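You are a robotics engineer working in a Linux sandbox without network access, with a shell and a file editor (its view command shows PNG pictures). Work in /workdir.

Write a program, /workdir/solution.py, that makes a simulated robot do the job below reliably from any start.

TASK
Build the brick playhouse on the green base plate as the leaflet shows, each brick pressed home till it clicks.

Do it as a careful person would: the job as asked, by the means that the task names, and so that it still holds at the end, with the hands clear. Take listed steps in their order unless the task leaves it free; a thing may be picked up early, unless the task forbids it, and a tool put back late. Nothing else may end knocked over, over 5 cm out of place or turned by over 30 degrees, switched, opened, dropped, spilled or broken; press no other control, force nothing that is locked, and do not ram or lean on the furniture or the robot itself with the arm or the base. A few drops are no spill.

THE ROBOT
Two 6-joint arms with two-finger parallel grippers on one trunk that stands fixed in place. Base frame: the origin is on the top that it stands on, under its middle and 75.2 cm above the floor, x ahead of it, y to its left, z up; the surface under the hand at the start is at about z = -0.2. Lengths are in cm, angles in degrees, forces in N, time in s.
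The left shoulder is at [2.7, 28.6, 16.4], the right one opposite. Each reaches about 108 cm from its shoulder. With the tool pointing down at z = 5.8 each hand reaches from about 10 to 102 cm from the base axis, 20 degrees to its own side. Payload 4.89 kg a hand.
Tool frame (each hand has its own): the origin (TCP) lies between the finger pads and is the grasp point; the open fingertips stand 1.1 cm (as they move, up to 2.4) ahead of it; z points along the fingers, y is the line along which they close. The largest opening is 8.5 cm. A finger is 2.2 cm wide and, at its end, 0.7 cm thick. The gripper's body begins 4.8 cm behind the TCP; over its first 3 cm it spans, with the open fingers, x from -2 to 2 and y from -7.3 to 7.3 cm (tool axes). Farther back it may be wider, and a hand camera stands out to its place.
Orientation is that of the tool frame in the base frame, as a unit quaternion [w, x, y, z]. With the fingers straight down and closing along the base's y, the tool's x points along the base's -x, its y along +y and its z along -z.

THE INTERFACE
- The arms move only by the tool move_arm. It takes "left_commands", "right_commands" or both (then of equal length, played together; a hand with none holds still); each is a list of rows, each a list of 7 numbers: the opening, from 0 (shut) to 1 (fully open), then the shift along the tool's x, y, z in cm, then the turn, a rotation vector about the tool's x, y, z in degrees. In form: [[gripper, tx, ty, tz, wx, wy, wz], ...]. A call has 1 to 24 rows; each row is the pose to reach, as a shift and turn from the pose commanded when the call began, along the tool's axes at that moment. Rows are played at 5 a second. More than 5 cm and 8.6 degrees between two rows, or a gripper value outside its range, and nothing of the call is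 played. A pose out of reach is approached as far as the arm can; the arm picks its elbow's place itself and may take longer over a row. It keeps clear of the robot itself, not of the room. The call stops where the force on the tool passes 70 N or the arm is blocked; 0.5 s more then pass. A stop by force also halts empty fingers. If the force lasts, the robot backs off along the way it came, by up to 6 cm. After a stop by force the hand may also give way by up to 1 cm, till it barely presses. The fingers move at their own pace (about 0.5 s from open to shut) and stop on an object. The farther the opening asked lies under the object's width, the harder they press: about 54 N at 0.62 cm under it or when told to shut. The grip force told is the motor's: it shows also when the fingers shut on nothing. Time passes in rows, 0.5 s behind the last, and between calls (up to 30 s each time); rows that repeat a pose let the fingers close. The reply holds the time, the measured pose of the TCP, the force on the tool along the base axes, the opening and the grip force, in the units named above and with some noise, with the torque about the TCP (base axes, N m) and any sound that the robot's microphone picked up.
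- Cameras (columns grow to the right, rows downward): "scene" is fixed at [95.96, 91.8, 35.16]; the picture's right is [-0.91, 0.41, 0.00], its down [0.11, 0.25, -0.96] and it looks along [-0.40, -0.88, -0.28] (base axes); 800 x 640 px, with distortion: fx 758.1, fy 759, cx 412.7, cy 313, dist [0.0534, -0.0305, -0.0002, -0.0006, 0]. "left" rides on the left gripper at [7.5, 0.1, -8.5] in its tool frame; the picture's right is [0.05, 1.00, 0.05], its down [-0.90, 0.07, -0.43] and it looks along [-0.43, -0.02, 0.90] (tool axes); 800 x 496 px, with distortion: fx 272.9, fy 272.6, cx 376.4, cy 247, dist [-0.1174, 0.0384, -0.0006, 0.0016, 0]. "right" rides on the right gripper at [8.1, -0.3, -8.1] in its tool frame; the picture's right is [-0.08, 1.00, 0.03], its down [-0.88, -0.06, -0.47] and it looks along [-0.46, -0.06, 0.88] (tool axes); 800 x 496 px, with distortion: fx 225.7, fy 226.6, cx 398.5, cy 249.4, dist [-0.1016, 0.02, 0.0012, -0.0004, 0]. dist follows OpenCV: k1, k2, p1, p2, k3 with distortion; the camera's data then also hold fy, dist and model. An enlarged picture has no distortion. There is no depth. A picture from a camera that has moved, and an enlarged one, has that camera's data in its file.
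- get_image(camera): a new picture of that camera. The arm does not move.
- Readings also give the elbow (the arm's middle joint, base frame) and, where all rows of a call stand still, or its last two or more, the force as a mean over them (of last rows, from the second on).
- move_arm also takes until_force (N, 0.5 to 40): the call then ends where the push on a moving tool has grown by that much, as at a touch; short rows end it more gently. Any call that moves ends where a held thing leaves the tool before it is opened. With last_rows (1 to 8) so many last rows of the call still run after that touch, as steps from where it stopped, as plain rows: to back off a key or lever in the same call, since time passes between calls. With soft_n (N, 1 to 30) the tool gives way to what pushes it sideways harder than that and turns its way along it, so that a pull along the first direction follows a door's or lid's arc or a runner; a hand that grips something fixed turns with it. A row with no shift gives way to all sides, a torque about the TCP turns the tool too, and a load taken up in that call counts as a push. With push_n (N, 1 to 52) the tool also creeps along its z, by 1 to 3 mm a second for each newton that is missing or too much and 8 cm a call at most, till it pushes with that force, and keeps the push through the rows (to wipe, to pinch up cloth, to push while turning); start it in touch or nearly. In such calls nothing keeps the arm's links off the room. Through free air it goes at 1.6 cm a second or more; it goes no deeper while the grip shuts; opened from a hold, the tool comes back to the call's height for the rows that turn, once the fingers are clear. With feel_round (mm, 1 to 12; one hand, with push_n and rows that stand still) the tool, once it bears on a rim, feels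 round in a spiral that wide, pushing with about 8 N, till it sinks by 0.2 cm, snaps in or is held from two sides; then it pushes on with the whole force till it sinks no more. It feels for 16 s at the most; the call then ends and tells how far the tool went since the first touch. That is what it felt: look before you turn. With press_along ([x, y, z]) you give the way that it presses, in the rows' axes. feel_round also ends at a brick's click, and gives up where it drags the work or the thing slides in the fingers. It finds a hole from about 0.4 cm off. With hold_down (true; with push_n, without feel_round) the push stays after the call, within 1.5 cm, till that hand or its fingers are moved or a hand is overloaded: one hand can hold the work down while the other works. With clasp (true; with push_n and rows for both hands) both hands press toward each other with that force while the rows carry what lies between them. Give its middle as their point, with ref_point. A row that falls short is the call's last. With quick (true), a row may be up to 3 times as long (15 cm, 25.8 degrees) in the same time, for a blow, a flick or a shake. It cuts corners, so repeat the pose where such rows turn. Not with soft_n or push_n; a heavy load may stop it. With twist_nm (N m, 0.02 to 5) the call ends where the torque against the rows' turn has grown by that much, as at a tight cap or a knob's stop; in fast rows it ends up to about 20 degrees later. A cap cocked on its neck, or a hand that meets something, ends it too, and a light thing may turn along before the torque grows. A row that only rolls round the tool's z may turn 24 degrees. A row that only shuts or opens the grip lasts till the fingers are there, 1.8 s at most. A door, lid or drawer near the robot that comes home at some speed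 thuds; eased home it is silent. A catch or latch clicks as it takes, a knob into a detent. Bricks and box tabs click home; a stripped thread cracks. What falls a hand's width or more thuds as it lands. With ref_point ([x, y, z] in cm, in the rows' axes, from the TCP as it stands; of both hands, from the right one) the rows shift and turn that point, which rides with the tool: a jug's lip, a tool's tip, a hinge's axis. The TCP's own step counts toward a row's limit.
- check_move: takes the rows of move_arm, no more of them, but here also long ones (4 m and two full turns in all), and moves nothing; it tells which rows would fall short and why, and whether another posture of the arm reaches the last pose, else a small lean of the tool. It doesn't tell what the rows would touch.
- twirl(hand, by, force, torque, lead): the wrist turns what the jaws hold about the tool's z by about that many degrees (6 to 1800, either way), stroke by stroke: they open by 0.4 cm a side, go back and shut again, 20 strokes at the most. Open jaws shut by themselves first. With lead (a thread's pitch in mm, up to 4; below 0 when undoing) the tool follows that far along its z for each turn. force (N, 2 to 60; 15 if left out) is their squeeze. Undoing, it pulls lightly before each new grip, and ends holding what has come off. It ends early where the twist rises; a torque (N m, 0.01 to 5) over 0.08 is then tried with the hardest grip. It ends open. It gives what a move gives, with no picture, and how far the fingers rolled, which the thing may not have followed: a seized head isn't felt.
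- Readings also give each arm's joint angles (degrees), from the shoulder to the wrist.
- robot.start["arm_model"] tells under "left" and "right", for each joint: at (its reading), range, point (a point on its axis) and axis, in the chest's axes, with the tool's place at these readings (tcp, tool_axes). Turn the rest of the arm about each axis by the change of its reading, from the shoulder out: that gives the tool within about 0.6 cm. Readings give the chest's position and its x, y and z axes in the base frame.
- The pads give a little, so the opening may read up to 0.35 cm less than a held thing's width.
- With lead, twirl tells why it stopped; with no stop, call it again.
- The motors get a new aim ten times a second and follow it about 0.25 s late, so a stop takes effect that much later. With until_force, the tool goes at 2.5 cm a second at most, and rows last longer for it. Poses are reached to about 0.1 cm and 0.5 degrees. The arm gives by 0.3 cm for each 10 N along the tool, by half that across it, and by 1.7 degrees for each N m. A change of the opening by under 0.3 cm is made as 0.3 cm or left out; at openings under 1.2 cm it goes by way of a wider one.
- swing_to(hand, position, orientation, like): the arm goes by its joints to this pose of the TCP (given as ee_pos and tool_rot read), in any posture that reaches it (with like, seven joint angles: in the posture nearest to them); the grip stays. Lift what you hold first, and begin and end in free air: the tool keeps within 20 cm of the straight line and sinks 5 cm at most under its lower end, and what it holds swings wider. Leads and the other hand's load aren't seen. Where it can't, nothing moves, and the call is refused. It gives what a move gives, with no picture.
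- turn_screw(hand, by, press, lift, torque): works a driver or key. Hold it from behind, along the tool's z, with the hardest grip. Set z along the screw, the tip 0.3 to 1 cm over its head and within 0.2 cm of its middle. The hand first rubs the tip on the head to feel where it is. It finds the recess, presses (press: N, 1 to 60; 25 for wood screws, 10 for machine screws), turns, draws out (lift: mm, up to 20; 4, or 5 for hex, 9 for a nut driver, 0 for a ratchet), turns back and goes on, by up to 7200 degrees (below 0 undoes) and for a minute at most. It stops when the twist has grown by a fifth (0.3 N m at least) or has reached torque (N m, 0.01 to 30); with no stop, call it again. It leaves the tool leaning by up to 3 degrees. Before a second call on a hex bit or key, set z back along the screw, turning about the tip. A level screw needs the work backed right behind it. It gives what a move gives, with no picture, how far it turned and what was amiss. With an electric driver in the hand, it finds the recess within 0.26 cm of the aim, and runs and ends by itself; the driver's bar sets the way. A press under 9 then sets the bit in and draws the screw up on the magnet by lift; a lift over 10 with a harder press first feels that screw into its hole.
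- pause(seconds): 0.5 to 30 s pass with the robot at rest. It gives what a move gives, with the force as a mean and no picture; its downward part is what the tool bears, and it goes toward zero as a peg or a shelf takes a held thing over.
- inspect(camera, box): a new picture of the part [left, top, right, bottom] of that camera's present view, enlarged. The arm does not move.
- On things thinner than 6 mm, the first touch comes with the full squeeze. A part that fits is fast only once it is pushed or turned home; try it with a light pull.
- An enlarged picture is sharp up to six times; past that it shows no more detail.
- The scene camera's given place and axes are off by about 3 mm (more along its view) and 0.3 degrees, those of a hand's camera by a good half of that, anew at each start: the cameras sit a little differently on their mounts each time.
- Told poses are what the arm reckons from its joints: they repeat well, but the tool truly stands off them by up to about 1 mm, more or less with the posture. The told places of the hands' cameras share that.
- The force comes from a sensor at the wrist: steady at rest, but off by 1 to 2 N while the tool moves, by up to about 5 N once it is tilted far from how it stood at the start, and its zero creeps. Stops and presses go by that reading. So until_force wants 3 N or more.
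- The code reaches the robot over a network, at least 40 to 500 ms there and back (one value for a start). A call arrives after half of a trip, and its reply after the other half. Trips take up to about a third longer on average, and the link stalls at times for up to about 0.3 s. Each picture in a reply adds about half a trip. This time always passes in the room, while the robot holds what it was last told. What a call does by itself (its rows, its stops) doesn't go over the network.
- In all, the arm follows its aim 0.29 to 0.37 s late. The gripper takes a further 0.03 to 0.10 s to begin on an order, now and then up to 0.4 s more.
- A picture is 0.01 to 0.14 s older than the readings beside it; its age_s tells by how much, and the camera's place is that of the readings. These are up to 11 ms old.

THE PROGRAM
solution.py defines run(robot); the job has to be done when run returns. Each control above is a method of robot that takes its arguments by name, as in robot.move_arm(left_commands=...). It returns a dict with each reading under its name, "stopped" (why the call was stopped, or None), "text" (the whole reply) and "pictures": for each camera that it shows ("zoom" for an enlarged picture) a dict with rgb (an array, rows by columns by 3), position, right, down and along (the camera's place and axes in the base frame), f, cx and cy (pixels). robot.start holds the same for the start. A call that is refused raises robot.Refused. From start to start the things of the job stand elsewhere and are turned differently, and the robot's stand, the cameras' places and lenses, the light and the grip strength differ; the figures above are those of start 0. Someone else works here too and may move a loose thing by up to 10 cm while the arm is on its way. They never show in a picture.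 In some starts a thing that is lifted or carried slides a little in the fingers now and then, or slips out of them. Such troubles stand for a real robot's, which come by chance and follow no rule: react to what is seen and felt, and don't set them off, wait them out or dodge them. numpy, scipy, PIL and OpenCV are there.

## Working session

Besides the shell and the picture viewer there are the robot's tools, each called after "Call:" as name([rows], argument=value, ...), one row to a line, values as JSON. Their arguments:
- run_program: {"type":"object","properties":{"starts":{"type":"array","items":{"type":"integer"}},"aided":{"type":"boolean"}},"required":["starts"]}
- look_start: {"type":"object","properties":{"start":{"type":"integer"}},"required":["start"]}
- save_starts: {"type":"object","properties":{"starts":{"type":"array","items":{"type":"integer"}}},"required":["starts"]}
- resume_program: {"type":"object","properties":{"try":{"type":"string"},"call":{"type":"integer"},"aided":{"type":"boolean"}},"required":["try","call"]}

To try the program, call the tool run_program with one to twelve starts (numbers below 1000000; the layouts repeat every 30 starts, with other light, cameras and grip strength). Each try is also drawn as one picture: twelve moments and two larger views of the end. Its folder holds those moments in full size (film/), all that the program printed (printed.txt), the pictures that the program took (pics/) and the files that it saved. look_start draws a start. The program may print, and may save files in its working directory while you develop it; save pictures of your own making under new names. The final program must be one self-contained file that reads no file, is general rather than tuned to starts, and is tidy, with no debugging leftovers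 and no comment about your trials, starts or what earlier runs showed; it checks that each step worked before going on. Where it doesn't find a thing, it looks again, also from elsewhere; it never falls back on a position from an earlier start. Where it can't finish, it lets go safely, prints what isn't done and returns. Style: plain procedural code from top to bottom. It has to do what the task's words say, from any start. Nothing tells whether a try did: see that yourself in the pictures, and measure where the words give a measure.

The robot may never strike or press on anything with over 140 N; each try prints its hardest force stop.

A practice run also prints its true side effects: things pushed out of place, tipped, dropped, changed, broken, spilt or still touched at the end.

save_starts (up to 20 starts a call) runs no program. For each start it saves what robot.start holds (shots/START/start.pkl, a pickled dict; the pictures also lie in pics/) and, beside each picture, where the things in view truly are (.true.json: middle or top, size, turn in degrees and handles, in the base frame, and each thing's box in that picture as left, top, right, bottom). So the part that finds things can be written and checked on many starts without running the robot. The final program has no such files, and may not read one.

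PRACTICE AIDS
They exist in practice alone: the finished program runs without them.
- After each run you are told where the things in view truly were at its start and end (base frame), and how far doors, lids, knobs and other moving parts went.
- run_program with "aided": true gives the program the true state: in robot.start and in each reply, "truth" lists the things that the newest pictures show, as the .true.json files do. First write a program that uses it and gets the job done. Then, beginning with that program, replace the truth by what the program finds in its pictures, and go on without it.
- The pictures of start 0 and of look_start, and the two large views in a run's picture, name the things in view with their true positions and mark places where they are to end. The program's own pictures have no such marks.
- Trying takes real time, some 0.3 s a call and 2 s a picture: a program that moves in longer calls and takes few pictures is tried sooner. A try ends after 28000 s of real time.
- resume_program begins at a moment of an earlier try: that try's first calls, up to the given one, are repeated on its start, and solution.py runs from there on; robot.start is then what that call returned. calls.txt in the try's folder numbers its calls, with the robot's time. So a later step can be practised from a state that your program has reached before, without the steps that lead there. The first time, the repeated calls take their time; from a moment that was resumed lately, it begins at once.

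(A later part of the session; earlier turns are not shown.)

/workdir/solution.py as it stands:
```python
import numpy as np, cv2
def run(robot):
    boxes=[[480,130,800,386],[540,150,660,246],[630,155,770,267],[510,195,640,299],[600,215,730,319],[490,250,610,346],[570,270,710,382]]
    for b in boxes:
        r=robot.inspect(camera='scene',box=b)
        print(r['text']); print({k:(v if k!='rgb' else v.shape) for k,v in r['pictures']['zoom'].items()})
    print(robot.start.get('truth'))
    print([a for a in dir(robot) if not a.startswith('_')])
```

View /workdir/dev/m1.png

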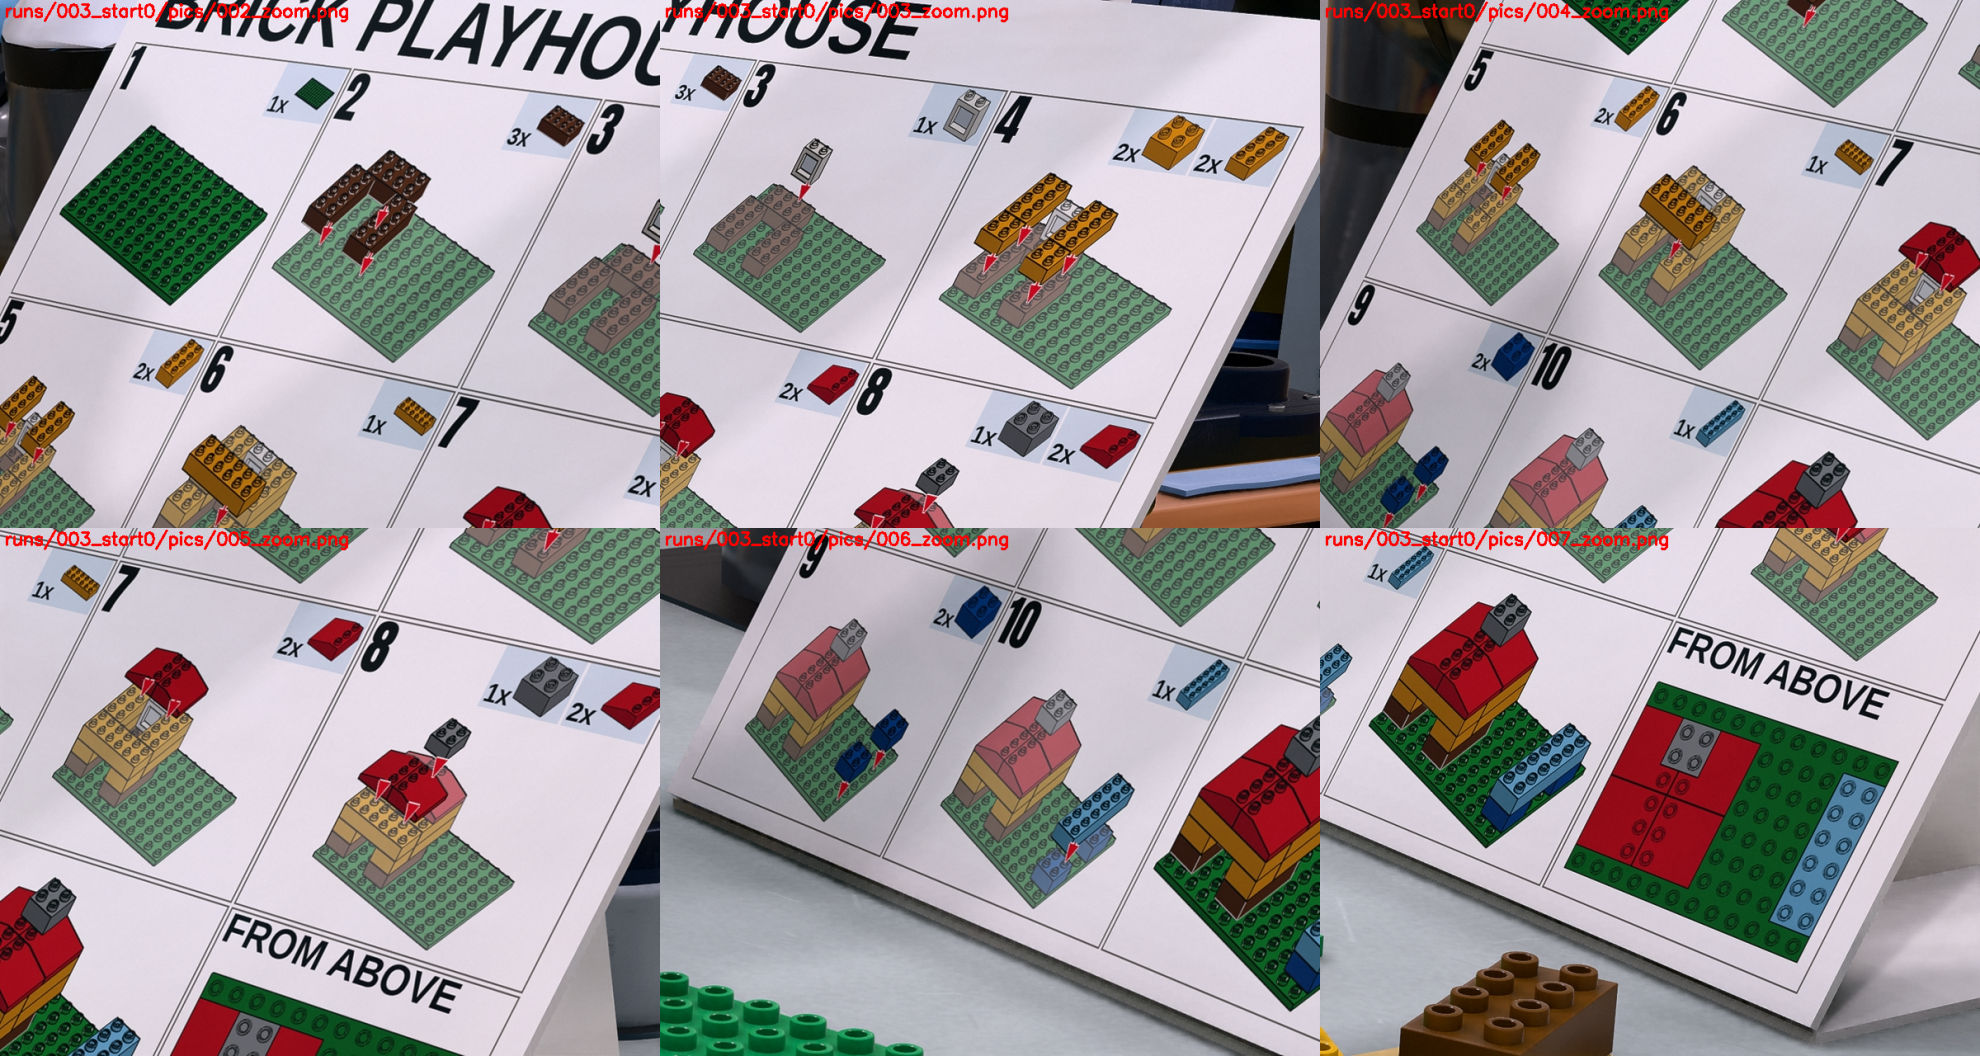

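View /workdir/runs/003_start0/film.png

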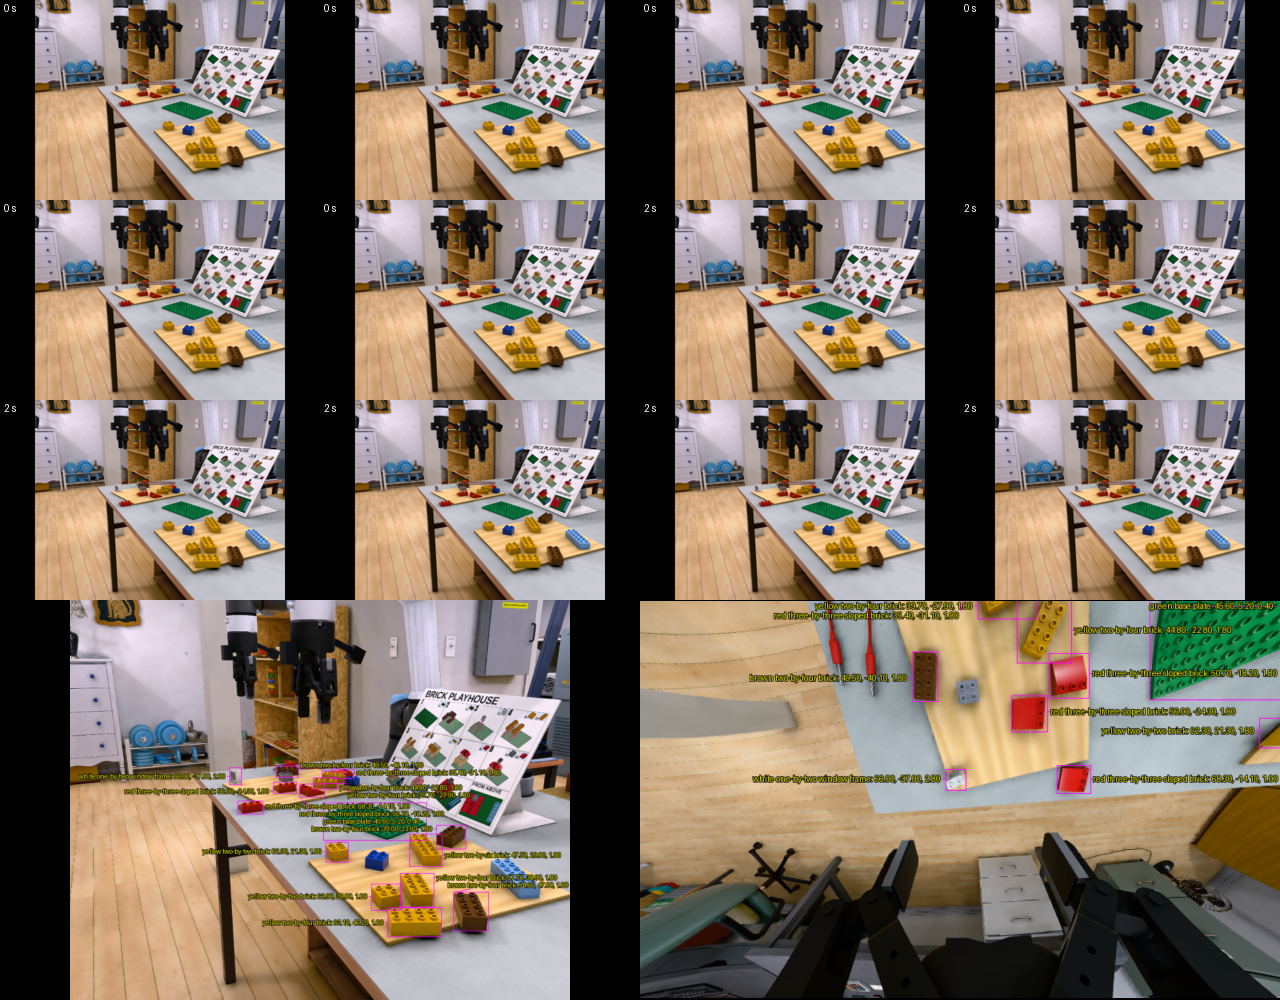

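```bash
cd /workdir; python3 - <<'E'
import json,collections,pickle,numpy as np,cv2
for s in range(40):
    T={}
    for c in ['scene','left','right']:
        for t in json.load(open(f'shots/{s}/pics/000_{c}.true.json'))['things']:
            T[(t['name'],tuple(t['centre']))]=t
    d=pickle.load(open(f'shots/{s}/start.pkl','rb'))
    pl=[t for t in T.values() if 'plate' in t['name']][0]
    xs=[t['centre'][0] for t in T.values()]; ys=[t['centre'][1] for t in T.values()]
    P=d['pictures']
    print(s,pl['centre'],pl['size'],pl['yaw'],pl['foot_top_z'][0],'x',min(xs),max(xs),'y',min(ys),max(ys),'f',P['left']['f'],P['right']['f'],P['left']['rgb'].shape[:2],'tilt',[(t['name'][:3]+str(t['size'][0]),t['tilt']) for t in T.values() if t['tilt']>0])
d=pickle.load(open(f'shots/0/start.pkl','rb')); p=d['pictures']['scene']
for u,v in [(494,300),(674,377),(778,355)]:
    r=p['along']+p['right']*(u-p['cx'])/p['f']+p['down']*(v-p['cy'])/p['f']
    print(p['position']+r*(-0.2-p['position'][2])/r[2])
E
```

```text
0 [45.6, 5.2, 0.4] [19.2, 12.8, 1.1] -73.0 -0.2 x 35.4 68.3 y -40.1 47.0 f 272.9 225.7 (496, 800) tilt [('red4.8', 19)]
1 [50.9, 2.3, 0.0] [19.2, 12.8, 1.1] 21.0 -0.5 x 40.8 70.0 y -39.2 50.2 f 223.4 274.3 (496, 800) tilt []
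2 [49.3, 4.2, 0.0] [19.2, 12.8, 1.1] -144.0 -0.5 x 35.6 71.6 y -41.0 46.6 f 212.2 249.5 (496, 800) tilt []
3 [56.0, 4.1, -0.4] [19.2, 12.8, 1.1] 68.0 -0.9 x 39.6 72.0 y -42.1 48.7 f 202.9 220.2 (496, 800) tilt [('yel9.6', 7), ('red4.8', 12)]
4 [59.9, -15.6, 0.3] [19.2, 12.8, 1.1] 12.0 -0.2 x 38.9 70.2 y -52.3 30.3 f 190.7 252.1 (496, 800) tilt []
5 [54.7, -1.7, 0.2] [19.2, 12.8, 1.1] -8.0 -0.3 x 33.6 65.8 y -43.3 42.4 f 368.7 230.8 (496, 800) tilt []
6 [45.7, 2.5, 0.5] [19.2, 12.8, 1.1] 125.0 0.0 x 36.0 74.1 y -40.6 45.0 f 212.4 251.7 (496, 800) tilt [('yel3.2', 27)]
7 [54.9, 4.2, 0.1] [19.2, 12.8, 1.1] 112.0 -0.4 x 34.8 64.4 y -36.5 53.2 f 266.4 253.1 (496, 800) tilt [('yel9.6', 1), ('red4.8', 15)]
8 [49.8, 4.1, -0.4] [19.2, 12.8, 1.1] -89.0 -0.9 x 42.2 66.7 y -36.3 53.5 f 265.4 249.1 (496, 800) tilt [('bro6.4', 8), ('yel6.4', 17)]
9 [51.6, -11.3, 0.2] [19.2, 12.8, 1.1] 174.0 -0.3 x 33.3 69.0 y -51.2 30.5 f 228.4 256.0 (496, 800) tilt []
10 [46.3, 1.5, 0.3] [19.2, 12.8, 1.1] 35.0 -0.2 x 39.5 74.1 y -43.1 41.6 f 247.6 281.0 (496, 800) tilt [('bro6.4', 8), ('bro6.4', 10), ('yel3.2', 1)]
11 [47.2, 11.1, -0.1] [19.2, 12.8, 1.1] -178.0 -0.6 x 39.5 68.4 y -39.3 50.0 f 275.8 223.2 (496, 800) tilt [('red4.8', 9)]
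12 [44.9, 6.6, 0.1] [19.2, 12.8, 1.1] 15.0 -0.4 x 34.6 67.7 y -43.7 45.1 f 237.6 212.0 (496, 800) tilt [('yel6.4', 23)]
13 [51.1, 3.6, 0.5] [19.2, 12.8, 1.1] -51.0 0.0 x 38.4 71.4 y -38.6 45.0 f 214.0 217.0 (496, 800) tilt []
14 [55.8, 5.0, 0.3] [19.2, 12.8, 1.1] -14.0 -0.2 x 40.7 69.4 y -46.5 42.9 f 233.9 275.1 (496, 800) tilt []
15 [49.9, -5.6, 0.1] [19.2, 12.8, 1.1] 178.0 -0.4 x 41.0 66.5 y -48.4 42.8 f 231.1 274.5 (496, 800) tilt [('yel6.4', 9)]
16 [46.5, -5.2, -0.1] [19.2, 12.8, 1.1] -38.0 -0.7 x 39.3 71.9 y -48.5 43.8 f 281.0 240.7 (496, 800) tilt [('yel3.2', 14)]
17 [54.0, -8.7, -0.5] [19.2, 12.8, 1.1] -163.0 -1.0 x 33.3 71.3 y -47.5 42.8 f 250.4 249.3 (496, 800) tilt [('red4.8', 12)]
18 [50.6, 7.2, -0.1] [19.2, 12.8, 1.1] 86.0 -0.6 x 36.4 66.4 y -29.9 51.0 f 261.5 315.4 (496, 800) tilt [('bro6.4', 11), ('yel3.2', 15)]
19 [49.2, 6.5, -0.2] [19.2, 12.8, 1.1] 58.0 -0.8 x 35.1 76.2 y -40.1 48.0 f 207.0 308.5 (496, 800) tilt [('bro6.4', 10), ('yel6.4', 8), ('yel6.4', 9)]
20 [50.7, 3.9, 0.2] [19.2, 12.8, 1.1] 168.0 -0.3 x 34.8 69.7 y -46.1 42.8 f 208.1 252.2 (496, 800) tilt []
21 [61.6, 2.8, -0.1] [19.2, 12.8, 1.1] -146.0 -0.6 x 35.4 70.7 y -42.4 42.5 f 286.6 260.1 (496, 800) tilt []
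22 [49.9, 7.1, -0.4] [19.2, 12.8, 1.1] -14.0 -0.9 x 37.0 71.7 y -36.1 52.1 f 254.3 215.9 (496, 800) tilt [('yel6.4', 14)]
23 [48.5, 5.2, -0.3] [19.2, 12.8, 1.1] 43.0 -0.9 x 36.6 69.7 y -37.0 51.6 f 234.2 238.2 (496, 800) tilt [('red4.8', 17)]
24 [44.6, -3.7, -0.1] [19.2, 12.8, 1.1] -18.0 -0.6 x 40.5 72.6 y -43.7 47.9 f 254.8 245.1 (496, 800) tilt [('yel9.6', 6)]
25 [52.2, 4.1, -0.5] [19.2, 12.8, 1.1] -5.0 -1.0 x 33.7 67.6 y -35.5 53.8 f 450.3 220.3 (496, 800) tilt [('yel6.4', 9)]
26 [56.0, 1.9, 0.1] [19.2, 12.8, 1.1] -132.0 -0.5 x 29.8 71.7 y -39.3 45.8 f 243.5 240.6 (496, 800) tilt [('yel3.2', 15), ('red4.8', 14)]
27 [48.5, 10.6, 0.1] [19.2, 12.8, 1.1] -79.0 -0.5 x 35.8 66.7 y -39.3 52.1 f 310.5 294.7 (496, 800) tilt []
28 [56.7, 0.5, 0.2] [19.2, 12.8, 1.1] -62.0 -0.4 x 37.8 67.5 y -42.3 46.3 f 236.5 222.1 (496, 800) tilt [('yel6.4', 16)]
29 [43.3, -3.0, 0.2] [19.2, 12.8, 1.1] -60.0 -0.4 x 30.2 65.1 y -50.6 37.8 f 371.8 296.2 (496, 800) tilt []
30 [45.6, 5.2, 0.4] [19.2, 12.8, 1.1] -73.0 -0.2 x 35.4 68.3 y -40.1 47.0 f 210.1 252.7 (496, 800) tilt [('red4.8', 19)]
31 [50.9, 2.3, 0.0] [19.2, 12.8, 1.1] 21.0 -0.5 x 40.8 70.0 y -39.2 50.2 f 222.8 226.9 (496, 800) tilt []
32 [49.3, 4.2, 0.0] [19.2, 12.8, 1.1] -144.0 -0.5 x 35.6 71.6 y -41.0 46.6 f 246.4 250.9 (496, 800) tilt []
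33 [56.0, 4.1, -0.4] [19.2, 12.8, 1.1] 68.0 -0.9 x 39.6 72.0 y -42.1 48.7 f 238.6 335.2 (496, 800) tilt [('yel9.6', 7), ('red4.8', 12)]
34 [59.9, -15.6, 0.3] [19.2, 12.8, 1.1] 12.0 -0.2 x 38.9 70.2 y -52.3 30.3 f 274.3 251.1 (496, 800) tilt []
35 [54.7, -1.7, 0.2] [19.2, 12.8, 1.1] -8.0 -0.3 x 33.6 65.8 y -43.3 42.4 f 267.9 268.7 (496, 800) tilt []
36 [45.7, 2.5, 0.5] [19.2, 12.8, 1.1] 125.0 0.0 x 36.0 74.4 y -40.5 44.8 f 250.2 256.2 (496, 800) tilt [('yel3.2', 16)]
37 [54.9, 4.2, 0.1] [19.2, 12.8, 1.1] 112.0 -0.4 x 34.8 64.4 y -36.5 53.2 f 222.5 239.6 (496, 800) tilt [('yel9.6', 1), ('red4.8', 15)]
38 [49.8, 4.1, -0.4] [19.2, 12.8, 1.1] -89.0 -0.9 x 42.2 66.7 y -36.5 53.6 f 242.2 222.3 (496, 800) tilt [('bro6.4', 8), ('yel6.4', 17)]
39 [51.6, -11.4, 0.2] [19.2, 12.8, 1.1] 174.0 -0.3 x 33.3 69.0 y -51.3 30.5 f 277.6 226.0 (496, 800) tilt []
[ 28.41243741 -21.76511048  -0.2       ]
[26.61789002 21.45847987 -0.2       ]
[ 7.00187301 20.80464011 -0.2       ]
```

```bash
cd /workdir; cat > dev/lib0.py <<'E'
import numpy as np, cv2, pickle, time
from scipy.spatial.transform import Rotation as Rot
S={}
def note(r):
    if 'left_ee_pos' in r: S['r']=r
    return r
def pose(h):
    r=S['r']; w,x,y,z=r[h+'_tool_rot']
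    return np.array(r[h+'_ee_pos'],float), Rot.from_quat([x,y,z,w]).as_matrix()
def down(yaw):
    return Rot.from_euler('z',yaw,degrees=True).as_matrix()@np.diag([-1.,1,-1])
def go(robot,h,p,R,g,step=4.5,**kw):
    p0,R0=pose(h)
    d=R0.T@(np.array(p,float)-p0); w=Rot.from_matrix(R0.T@R).as_rotvec(degrees=True)
    n=int(max(1,np.ceil(np.linalg.norm(d)/step),np.ceil(np.linalg.norm(w)/8.2)))
    m=min(n,24)
    rows=[[g]+list(d*k/n)+list(w*k/n) for k in range(1,m+1)]
    r=note(robot.move_arm(**{h+'_commands':[[float(v) for v in x] for x in rows]},**kw))
    if n>24 and not r['stopped']: return go(robot,h,p,R,g,step,**kw)
    return r
E
cat dev/lib0.py > solution.py; cat >> solution.py <<'E'
def run(robot):
    note(robot.start)
    t=time.time()
    r=go(robot,'left',[50,5,25],down(-90),1)
    print(r['text'],r.keys(),r['pictures'].keys(),time.time()-t)
    r=go(robot,'left',[50,0,25],down(-170),1)
    print(r['text'])
    R=Rot.from_euler('y',25,degrees=True).as_matrix()@down(-178)
    cam=np.array([43,0,30.])
    r=go(robot,'left',cam-R@np.array([7.5,0,-8.5]),R,1)
    print(r['text'])
    t=time.time()
    r=robot.get_image(camera='left'); print(r['text'],r.keys(),time.time()-t)
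    for y in (20,120,220):
        for x in (150,270,390,510):
            robot.inspect(camera='left',box=[x-20,y,x+160,y+112])
E
```

```text
(no output)
```

Call:
run_program(starts=[0])

```text
start 0: the program ran to its end; ended at 12 s after 16 calls; force stops 0; side effects: none; picture: runs/004_start0/film.png
truly, at the start (base frame, cm): green base plate middle [45.6, 5.2, 0.4], turned -73.0 degrees; brown two-by-four brick middle [49.5, -40.1, 1.8], turned -10.0 degrees; brown two-by-four brick middle [39.0, 23.6, 1.8], turned -151.0 degrees; brown two-by-four brick middle [54.6, 47.0, 1.8], turned 61.0 degrees; white one-by-two window frame middle [66.0, -37.0, 2.8], turned -69.0 degrees; yellow two-by-four brick middle [44.8, -22.8, 1.8], turned 153.0 degrees; yellow two-by-four brick middle [57.7, 38.9, 1.8], turned 71.0 degrees; yellow two-by-two brick middle [62.9, 39.0, 1.8], turned 175.0 degrees; yellow two-by-two brick middle [62.3, 21.3, 1.8], turned 87.0 degrees; yellow two-by-four brick middle [39.7, -27.9, 1.8], turned -68.0 degrees; yellow two-by-four brick middle [63.1, 46.2, 1.8], turned 157.0 degrees; yellow two-by-six brick middle [47.5, 26.8, 1.8], turned -110.0 degrees; red three-by-three sloped brick middle [56.0, -24.3, 1.8], turned -90.0 degrees; red three-by-three sloped brick middle [68.3, -14.1, 1.0], turned -90.0 degrees; red three-by-three sloped brick middle [35.4, -31.1, 1.8], turned 3.0 degrees; red three-by-three sloped brick middle [50.7, -18.2, 1.8], turned -171.0 degrees
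truly, at the end (base frame, cm): green base plate middle [45.6, 5.2, 0.4], turned -73.0 degrees; brown two-by-four brick middle [49.5, -40.1, 1.8], turned -10.0 degrees; brown two-by-four brick middle [39.0, 23.6, 1.8], turned -151.0 degrees; brown two-by-four brick middle [54.6, 47.0, 1.8], turned 61.0 degrees; white one-by-two window frame middle [66.0, -37.0, 2.8], turned -69.0 degrees; yellow two-by-four brick middle [44.8, -22.8, 1.8], turned 153.0 degrees; yellow two-by-four brick middle [57.7, 38.9, 1.8], turned 71.0 degrees; yellow two-by-two brick middle [62.9, 39.0, 1.8], turned 175.0 degrees; yellow two-by-two brick middle [62.3, 21.3, 1.8], turned 87.0 degrees; yellow two-by-four brick middle [39.7, -27.9, 1.8], turned -68.0 degrees; yellow two-by-four brick middle [63.1, 46.2, 1.8], turned 157.0 degrees; yellow two-by-six brick middle [47.5, 26.8, 1.8], turned -110.0 degrees; red three-by-three sloped brick middle [56.0, -24.3, 1.8], turned -90.0 degrees; red three-by-three sloped brick middle [68.3, -14.1, 1.0], turned -90.0 degrees; red three-by-three sloped brick middle [35.4, -31.1, 1.8], turned 3.0 degrees; red three-by-three sloped brick middle [50.7, -18.2, 1.8], turned -171.0 degrees
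ft_elbow: [12.58, 37.89, 58.2]
right_ee_pos: [62.72, -34.07, 25.42]
right_tool_rot: [0.001, 0.0, 1.0, 0.001]
right_force: [0.1, 0.2, -0.2]
right_torque: [-0.03, 0.01, 0.0]
right_finger_gap: 8.53
right_gripper_force: 0.1
right_joint angles: [-5.6, 10.0, 0.0, 92.7, 102.8, 89.9, -5.6]
right_elbow: [13.39, -41.98, 58.31]
left joints allow a turn about the tool's z of: [110.0, -230.0]
chest position: [0.01, -0.0, 16.41]
chest axes: [[1.0, 0.0, 0.0], [0.0, 1.0, 0.0], [0.0, 0.0, 1.0]] dict_keys(['stopped', 'text', 'time', 'left_ee_pos', 'left_tool_rot', 'left_force', 'left_torque', 'left_finger_gap', 'left_gripper_force', 'left_joint angles', 'left_elbow', 'right_ee_pos', 'right_tool_rot', 'right_force', 'right_torque', 'right_finger_gap', 'right_gripper_force', 'right_joint angles', 'right_elbow', "left joints allow a turn about the tool's z of", 'chest position', 'chest axes', 'pictures']) dict_keys([]) 2.350792646408081
time: 5.9
left_ee_pos: [50.04, -0.02, 24.93]
left_tool_rot: [-0.001, 0.996, 0.086, 0.001]
left_force: [0.2, 0.2, 0.0]
left_torque: [-0.01, 0.05, -0.01]
left_finger_gap: 8.53
left_gripper_force: 0.2
left_joint angles: [31.0, 15.1, 0.0, 87.1, 102.2, 90.2, -139.0]
left_elbow: [15.08, 35.69, 57.38]
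right_ee_pos: [62.72, -34.07, 25.42]
right_tool_rot: [0.001, 0.0, 1.0, 0.001]
right_force: [0.0, 0.4, -0.1]
right_torque: [-0.06, 0.0, -0.01]
right_finger_gap: 8.53
right_gripper_force: 0.0
right_joint angles: [-5.6, 10.0, 0.0, 92.7, 102.8, 89.9, -5.6]
right_elbow: [13.39, -41.98, 58.31]
left joints allow a turn about the tool's z of: [30.0, -310.0]
chest position: [0.01, -0.0, 16.41]
chest axes: [[1.0, 0.0, 0.0], [0.0, 1.0, 0.0], [0.0, 0.0, 1.0]]
time: 7.6
left_ee_pos: [32.64, -0.24, 25.52]
left_tool_rot: [-0.003, 0.976, 0.019, -0.215]
left_force: [0.6, 0.6, 0.3]
left_torque: [-0.07, 0.1, -0.01]
left_finger_gap: 8.53
left_gripper_force: 0.2
left_joint angles: [35.1, 8.8, 0.0, 92.1, 80.2, 76.0, -145.3]
left_elbow: [10.91, 37.69, 58.39]
right_ee_pos: [62.72, -34.06, 25.42]
right_tool_rot: [0.001, 0.0, 1.0, 0.001]
right_force: [0.2, -0.1, -0.2]
right_torque: [0.02, 0.02, -0.01]
right_finger_gap: 8.53
right_gripper_force: 0.0
right_joint angles: [-5.6, 10.0, 0.0, 92.7, 102.8, 89.9, -5.6]
right_elbow: [13.39, -41.98, 58.31]
left joints allow a turn about the tool's z of: [30.0, -320.0]
chest position: [0.01, -0.0, 16.41]
chest axes: [[1.0, 0.0, 0.0], [0.0, 1.0, 0.0], [0.0, 0.0, 1.0]]
taken dict_keys(['stopped', 'text', 'taken', 'pictures']) 1.06378173828125
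```

```bash
cd /workdir; ls runs/004_start0/pics; cat runs/004_start0/pics/006_zoom.json
```

```text
000_left.json
000_left.png
000_right.json
000_right.png
000_scene.json
000_scene.png
005_left.json
005_left.png
006_zoom.json
006_zoom.png
007_zoom.json
007_zoom.png
008_zoom.json
008_zoom.png
009_zoom.json
009_zoom.png
010_zoom.json
010_zoom.png
011_zoom.json
011_zoom.png
012_zoom.json
012_zoom.png
013_zoom.json
013_zoom.png
014_zoom.json
014_zoom.png
015_zoom.json
015_zoom.png
016_zoom.json
016_zoom.png
018_zoom.json
018_zoom.png
{"position": [42.85, -0.14, 30.01], "right": [0.0592, -0.9947, -0.0837], "down": [-0.6329, -0.1021, 0.7674], "along": [-0.7719, 0.0075, -0.6357], "f": 1042.1, "cx": 1050.1, "cy": 950.9, "age_s": 0.026}
```

```bash
cd /workdir; cp $(ls runs/004_start0/pics/*_left.png | tail -1) dev/m1.png
```

```text
(no output)
```

View /workdir/dev/m1.png

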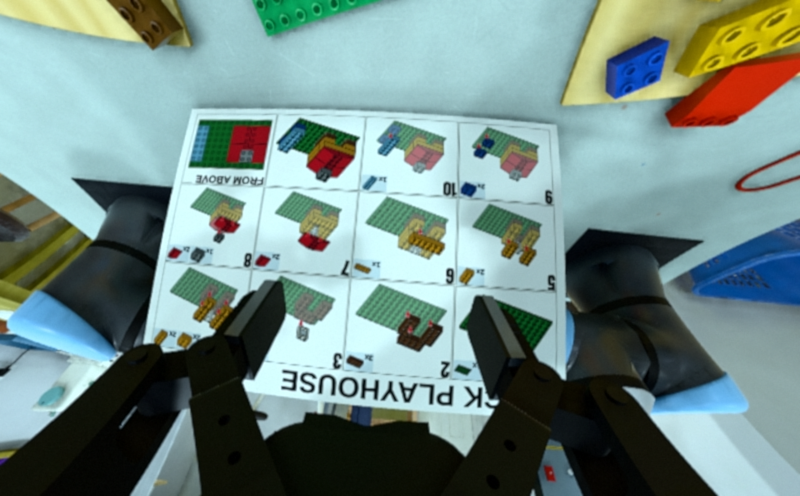

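```bash
cd /workdir; cat > dev/rect_leaf.py <<'E'
import json,glob,numpy as np,cv2,pickle
from scipy.optimize import least_squares
d=pickle.load(open('shots/0/start.pkl','rb')); ps=d['pictures']['scene']
pl=json.load(open('runs/004_start0/pics/005_left.json'))
def proj(p,X):
    R=np.array([p['right'],p['down'],p['along']]); c=(X-np.array(p['position']))@R.T
    x=c[...,0]/c[...,2]; y=c[...,1]/c[...,2]
    if 'dist' in p:
        k=p['dist']; r2=x*x+y*y; s=1+k[0]*r2+k[1]*r2*r2; x=x*s; y=y*s
    return np.stack([x*p['f']+p['cx'],y*p.get('fy',p['f'])+p['cy']],-1)
def frame(q):
    o=q[:3]; u=np.array([-np.sin(q[3]),np.cos(q[3]),0]); n=np.array([np.cos(q[3]),np.sin(q[3]),0])
    v=-n*np.sin(q[4])+np.array([0,0,np.cos(q[4])]); return o,u*q[5],v*q[6]
def res(q):
    o,u,v=frame(q)
    return np.r_[(proj(ps,np.array([o,o+u,o+v,o+u+v]))-[[494,300],[674,375],[570,141],[780,160]]).ravel(),(proj(pl,np.array([o,o+u]))-[[557,124],[191,109]]).ravel()]
q=least_squares(res,[28,-21,0,0,0.6,42,30]); print(q.x,q.fun)
o,u,v=frame(q.x); print(o+v,o+u+v)
k=70; W=int(q.x[5]*k); H=int(q.x[6]*k)
a,b=np.meshgrid(np.arange(W,dtype=np.float32)/W,1-np.arange(H,dtype=np.float32)/H)
X=o+a[...,None]*u+b[...,None]*v
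for name,files in [('A',sorted(glob.glob('runs/003_start0/pics/*zoom.json'))),('B',sorted(glob.glob('runs/004_start0/pics/*zoom.json')))]:
    out=np.zeros((H,W,3),np.uint8)
    for f in files:
        p=json.load(open(f)); im=cv2.imread(f[:-4]+'png'); m=proj(p,X).astype(np.float32)
        ok=(m[...,0]>1)&(m[...,1]>1)&(m[...,0]<im.shape[1]-2)&(m[...,1]<im.shape[0]-2)
        w=cv2.remap(im,m,None,cv2.INTER_CUBIC); out[ok]=w[ok]
    cv2.imwrite(f'dev/leaf{name}.png',out)
A=cv2.imread('dev/leafA.png');B=cv2.imread('dev/leafB.png')
cv2.imwrite('dev/m1.png',A[int(H*.1):int(H*.4),W//4:])
cv2.imwrite('dev/m2.png',cv2.resize(B[int(H*.39):],None,fx=.66,fy=.66,interpolation=cv2.INTER_AREA))
E
python3 dev/rect_leaf.py
```

```text
[ 31.18964748 -17.74173943   0.99761499   0.05515668   0.51369605
  40.97201446  30.03898382] [-1.88662768  0.60556332 -2.01088122  0.76358003 -0.70313816  1.37707997
  0.58149802 -0.95840634 -0.91299481  0.97661553 -0.84399496  1.55329489]
[ 16.45095047 -18.5555025   27.15959406] [14.19221566 22.35420401 27.15959406]
```

View /workdir/dev/m1.png

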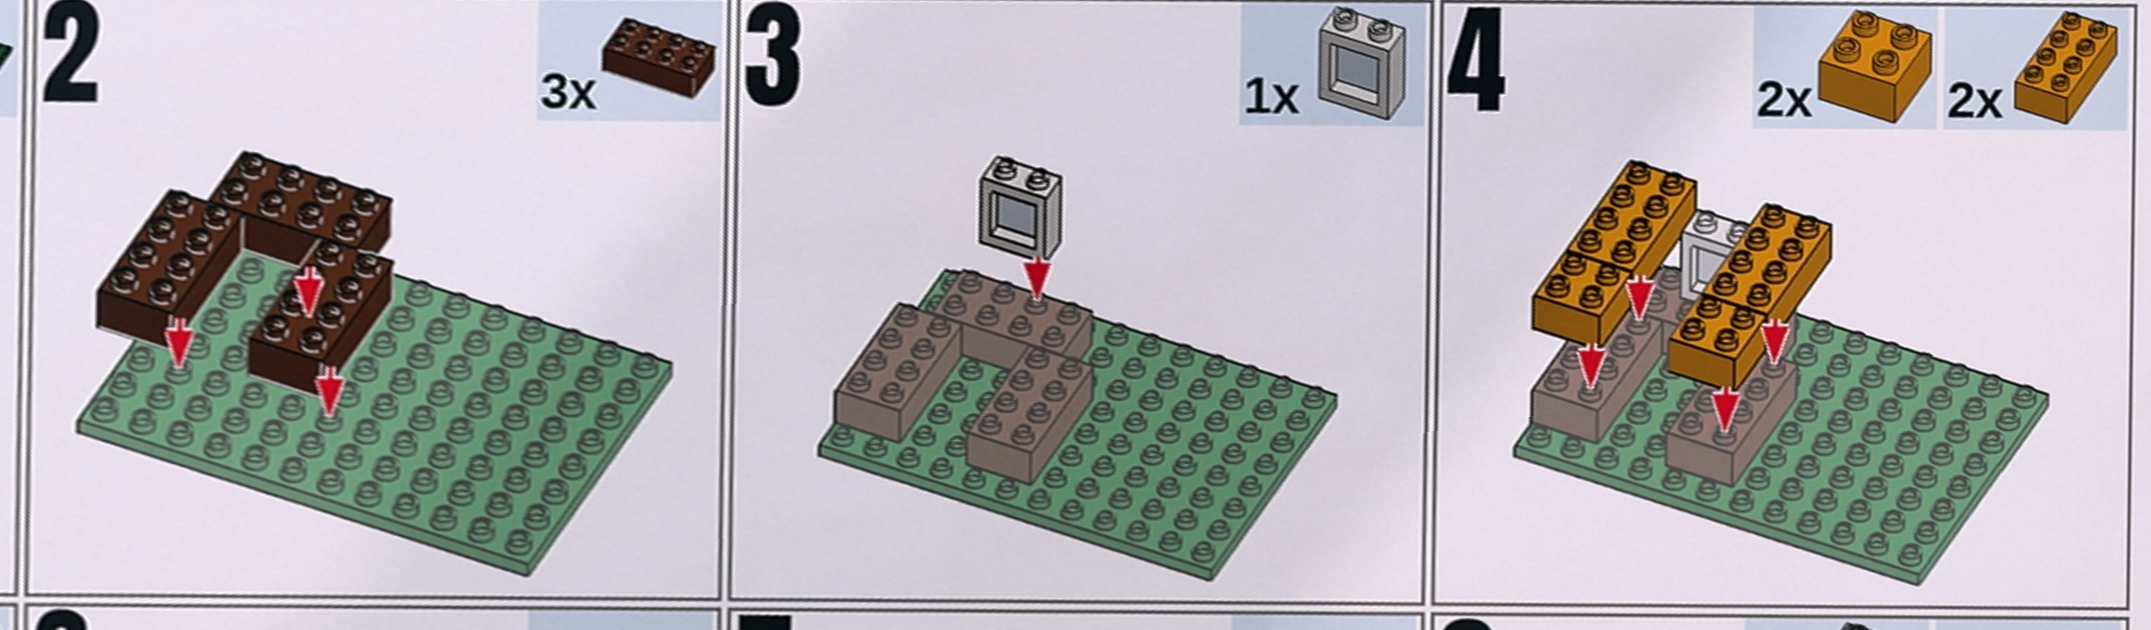

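View /workdir/dev/m2.png

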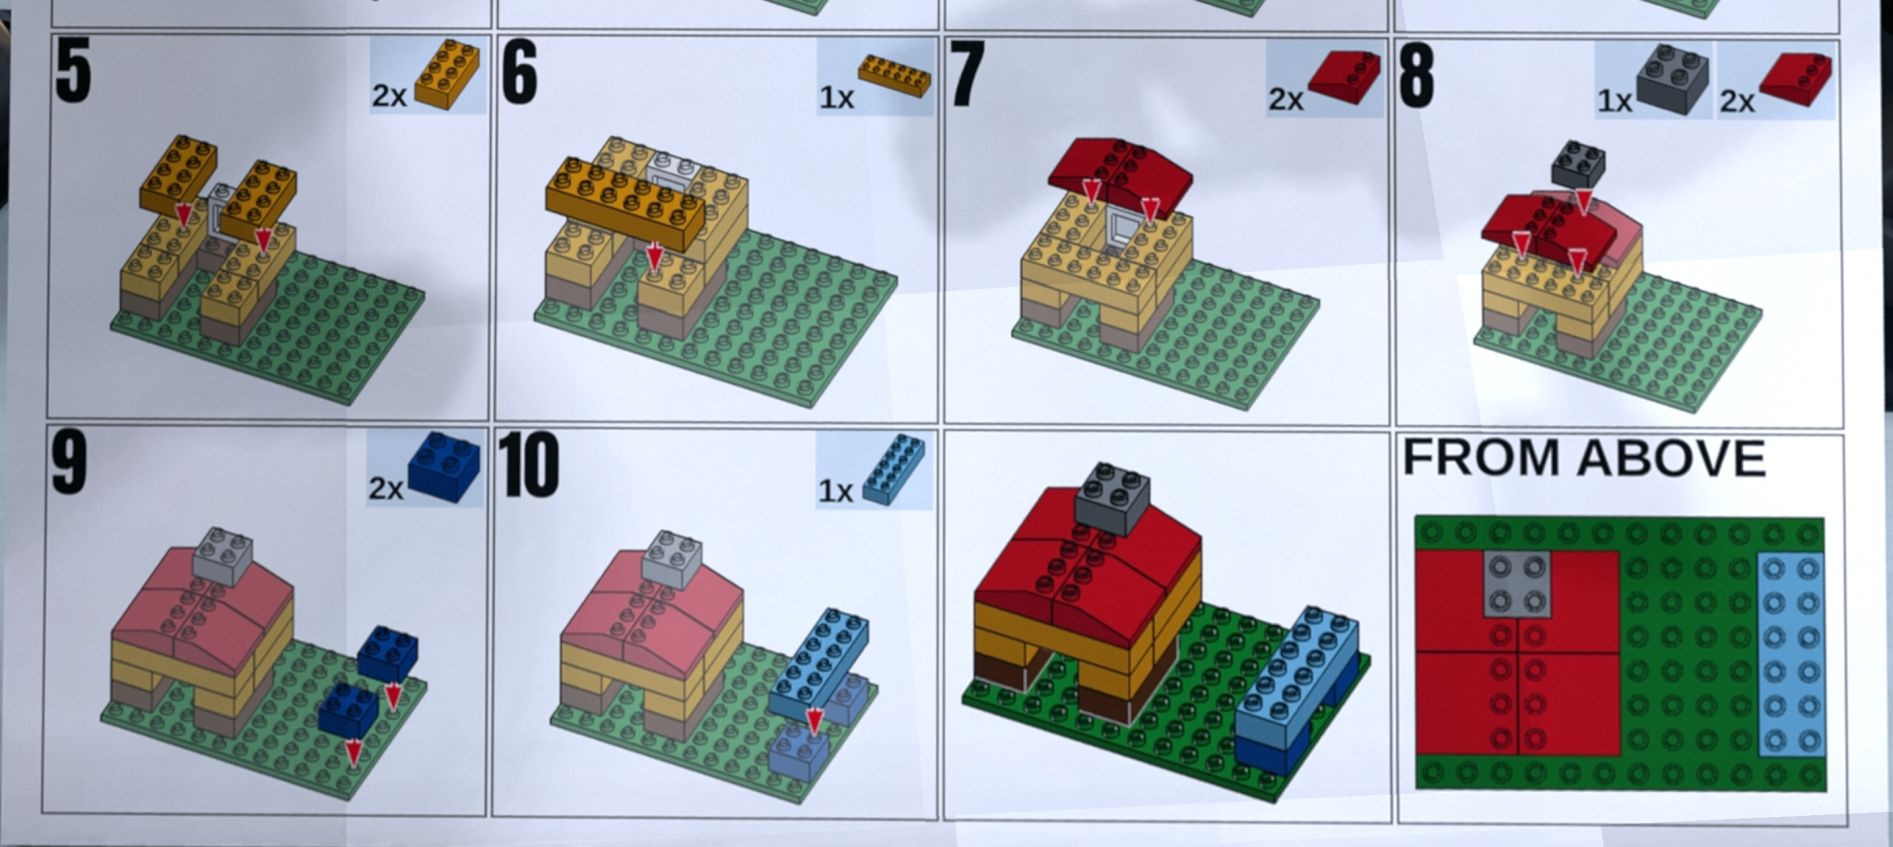

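```bash
cd /workdir
cat dev/lib0.py > solution.py; cat >> solution.py <<'E'
def brief(r,h,tag=''):
    extra=[l for l in r['text'].split('\n') if not l.startswith(('left_','right_','chest','time','left j','right j'))]
    print(tag,r['time'],r[h+'_ee_pos'],r[h+'_tool_rot'],'F',r[h+'_force'],'T',r[h+'_torque'],'gap',r[h+'_finger_gap'],r[h+'_gripper_force'],r['stopped'],extra)
def run(robot):
    note(robot.start); h='left'
    T=robot.start['truth']; pl=T[0]; z0=pl['foot_top_z'][0]
    for g in (1,.75,.565,.376,.19,0):
        brief(go(robot,h,[62,5,z0+3.2],down(0),g),h,'above')
        brief(go(robot,h,[62,5,z0+3.2],down(0),g),h,'above')
        brief(go(robot,h,[62,5,z0+.9],down(0),g,step=.1,until_force=4),h,'touch')
    go(robot,h,[62,5,12],down(0),.6)
    # brown at 39,23.6 yaw 29
    b=np.array([39.0,23.6,0.6]); yaw=29
    go(robot,h,b+[0,0,12],down(yaw),.6)
    brief(go(robot,h,b+[0,0,7],down(yaw),.6),h,'hover')
    robot.get_image(camera=h); robot.inspect(camera=h,box=[250,100,510,262])
    brief(go(robot,h,b+[0,0,2.36+.6],down(yaw),.6,step=1,until_force=6),h,'down')
    brief(note(robot.move_arm(left_commands=[[0,0,0,0,0,0,0]]*2)),h,'shut')
    brief(go(robot,h,b+[0,0,10],down(yaw),0),h,'lift')
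    robot.get_image(camera=h); r=robot.inspect(camera=h,box=[200,180,560,404]); print(r['truth'])
    a=np.radians(pl['yaw']); ex=np.array([np.cos(a),np.sin(a),0]); ey=np.array([-np.sin(a),np.cos(a),0])
    c=np.array([*pl['centre'][:2],z0+.64])+ex*(1-6)*1.6+ey*(3-4)*1.6; yaw=pl['yaw']+90
    go(robot,h,c+[0,0,10],down(yaw),0)
    brief(go(robot,h,c+[0,0,2.96+1.2],down(yaw),0),h,'hover')
    robot.get_image(camera=h); r=robot.inspect(camera=h,box=[140,120,620,418]); print(r['truth'])
    brief(go(robot,h,c+[0,0,2.96-.3],down(yaw),0,step=.1,until_force=4),h,'touch')
    r=robot.inspect(camera='scene',box=[470,300,590,396]); print(r['truth'])
    for f in (10,20,30,45):
        r=note(robot.move_arm(left_commands=[[0,0,0,0,0,0,0]]*5,push_n=f)); brief(r,h,f'push{f}')
    print(r.keys())
    r=robot.inspect(camera='scene',box=[470,300,590,396]); print(r['truth'])
E
```

```text
(no output)
```

Call:
run_program(starts=[0], aided=true)

```text
start 0: the program ran to its end; ended at 66 s after 39 calls; force stops 0; side effects: house is still touched; picture: runs/005_start0/film.png
truly, at the start (base frame, cm): green base plate middle [45.6, 5.2, 0.4], turned -73.0 degrees; brown two-by-four brick middle [49.5, -40.1, 1.8], turned -10.0 degrees; brown two-by-four brick middle [39.0, 23.6, 1.8], turned -151.0 degrees; brown two-by-four brick middle [54.6, 47.0, 1.8], turned 61.0 degrees; white one-by-two window frame middle [66.0, -37.0, 2.8], turned -69.0 degrees; yellow two-by-four brick middle [44.8, -22.8, 1.8], turned 153.0 degrees; yellow two-by-four brick middle [57.7, 38.9, 1.8], turned 71.0 degrees; yellow two-by-two brick middle [62.9, 39.0, 1.8], turned 175.0 degrees; yellow two-by-two brick middle [62.3, 21.3, 1.8], turned 87.0 degrees; yellow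 two-by-four brick middle [39.7, -27.9, 1.8], turned -68.0 degrees; yellow two-by-four brick middle [63.1, 46.2, 1.8], turned 157.0 degrees; yellow two-by-six brick middle [47.5, 26.8, 1.8], turned -110.0 degrees; red three-by-three sloped brick middle [56.0, -24.3, 1.8], turned -90.0 degrees; red three-by-three sloped brick middle [68.3, -14.1, 1.0], turned -90.0 degrees; red three-by-three sloped brick middle [35.4, -31.1, 1.8], turned 3.0 degrees; red three-by-three sloped brick middle [50.7, -18.2, 1.8], turned -171.0 degrees
truly, at the end (base frame, cm): green base plate middle [45.9, 5.1, 0.4], turned -73.0 degrees; brown two-by-four brick middle [49.5, -40.1, 1.8], turned -10.0 degrees; brown two-by-four brick middle [42.2, 12.3, 2.1], turned -163.0 degrees; brown two-by-four brick middle [54.6, 47.0, 1.8], turned 61.0 degrees; white one-by-two window frame middle [66.0, -37.0, 2.8], turned -69.0 degrees; yellow two-by-four brick middle [44.8, -22.8, 1.8], turned 153.0 degrees; yellow two-by-four brick middle [57.7, 38.9, 1.8], turned 71.0 degrees; yellow two-by-two brick middle [62.9, 39.0, 1.8], turned 175.0 degrees; yellow two-by-two brick middle [62.3, 21.3, 1.8], turned 87.0 degrees; yellow two-by-four brick middle [39.7, -27.9, 1.8], turned -68.0 degrees; yellow two-by-four brick middle [63.1, 46.2, 1.8], turned 157.0 degrees; yellow two-by-six brick middle [47.5, 26.8, 1.8], turned -110.0 degrees; red three-by-three sloped brick middle [56.0, -24.3, 1.8], turned -90.0 degrees; red three-by-three sloped brick middle [68.3, -14.1, 1.0], turned -90.0 degrees; red three-by-three sloped brick middle [35.4, -31.1, 1.8], turned 3.0 degrees; red three-by-three sloped brick middle [50.7, -18.2, 1.8], turned -171.0 degrees
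ght_finger_gap', 'right_gripper_force', 'right_joint angles', 'right_elbow', "left joints allow a turn about the tool's z of", 'chest position', 'chest axes', 'truth', 'pictures'])
[{'name': 'green base plate', 'centre': [45.9, 5.1, 0.4], 'size': [19.2, 12.8, 1.1], 'yaw': -73.0, 'tilt': 0, 'foot_top_z': [-0.2, 0.9]}, {'name': 'brown two-by-four brick', 'centre': [49.5, -40.1, 1.8], 'size': [6.4, 3.2, 2.3], 'yaw': -10.0, 'tilt': 0, 'foot_top_z': [0.6, 3.0]}, {'name': 'brown two-by-four brick', 'centre': [42.2, 12.3, 2.1], 'size': [6.4, 3.2, 2.3], 'yaw': -163.0, 'tilt': 0, 'foot_top_z': [0.9, 3.2]}, {'name': 'brown two-by-four brick', 'centre': [54.6, 47.0, 1.8], 'size': [6.4, 3.2, 2.3], 'yaw': 61.0, 'tilt': 0, 'foot_top_z': [0.6, 3.0]}, {'name': 'white one-by-two window frame', 'centre': [66.0, -37.0, 2.8], 'size': [3.2, 1.6, 4.3], 'yaw': -69.0, 'tilt': 0, 'foot_top_z': [0.6, 4.9]}, {'name': 'yellow two-by-four brick', 'centre': [44.8, -22.8, 1.8], 'size': [6.4, 3.2, 2.3], 'yaw': 153.0, 'tilt': 0, 'foot_top_z': [0.6, 3.0]}, {'name': 'yellow two-by-four brick', 'centre': [57.7, 38.9, 1.8], 'size': [6.4, 3.2, 2.3], 'yaw': 71.0, 'tilt': 0, 'foot_top_z': [0.6, 3.0]}, {'name': 'yellow two-by-two brick', 'centre': [62.9, 39.0, 1.8], 'size': [3.2, 3.2, 2.3], 'yaw': 175.0, 'tilt': 0, 'foot_top_z': [0.6, 3.0]}, {'name': 'yellow two-by-two brick', 'centre': [62.3, 21.3, 1.8], 'size': [3.2, 3.2, 2.3], 'yaw': 87.0, 'tilt': 0, 'foot_top_z': [0.6, 3.0]}, {'name': 'yellow two-by-four brick', 'centre': [39.7, -27.9, 1.8], 'size': [6.4, 3.2, 2.3], 'yaw': -68.0, 'tilt': 0, 'foot_top_z': [0.6, 3.0]}, {'name': 'yellow two-by-four brick', 'centre': [63.1, 46.2, 1.8], 'size': [6.4, 3.2, 2.3], 'yaw': 157.0, 'tilt': 0, 'foot_top_z': [0.6, 3.0]}, {'name': 'yellow two-by-six brick', 'centre': [47.5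, 26.8, 1.8], 'size': [9.6, 3.2, 2.3], 'yaw': -110.0, 'tilt': 0, 'foot_top_z': [0.6, 3.0]}, {'name': 'red three-by-three sloped brick', 'centre': [56.0, -24.3, 1.8], 'size': [4.8, 4.8, 2.3], 'yaw': -90.0, 'tilt': 0, 'foot_top_z': [0.6, 3.0]}, {'name': 'red three-by-three sloped brick', 'centre': [68.3, -14.1, 1.0], 'size': [4.8, 4.8, 2.3], 'yaw': -90.0, 'tilt': 0, 'foot_top_z': [-0.2, 2.2]}, {'name': 'red three-by-three sloped brick', 'centre': [35.4, -31.1, 1.8], 'size': [4.8, 4.8, 2.3], 'yaw': 3.0, 'tilt': 19, 'foot_top_z': [-0.2, 3.7]}, {'name': 'red three-by-three sloped brick', 'centre': [50.7, -18.2, 1.8], 'size': [4.8, 4.8, 2.3], 'yaw': -171.0, 'tilt': 0, 'foot_top_z': [0.6, 3.0]}]
```

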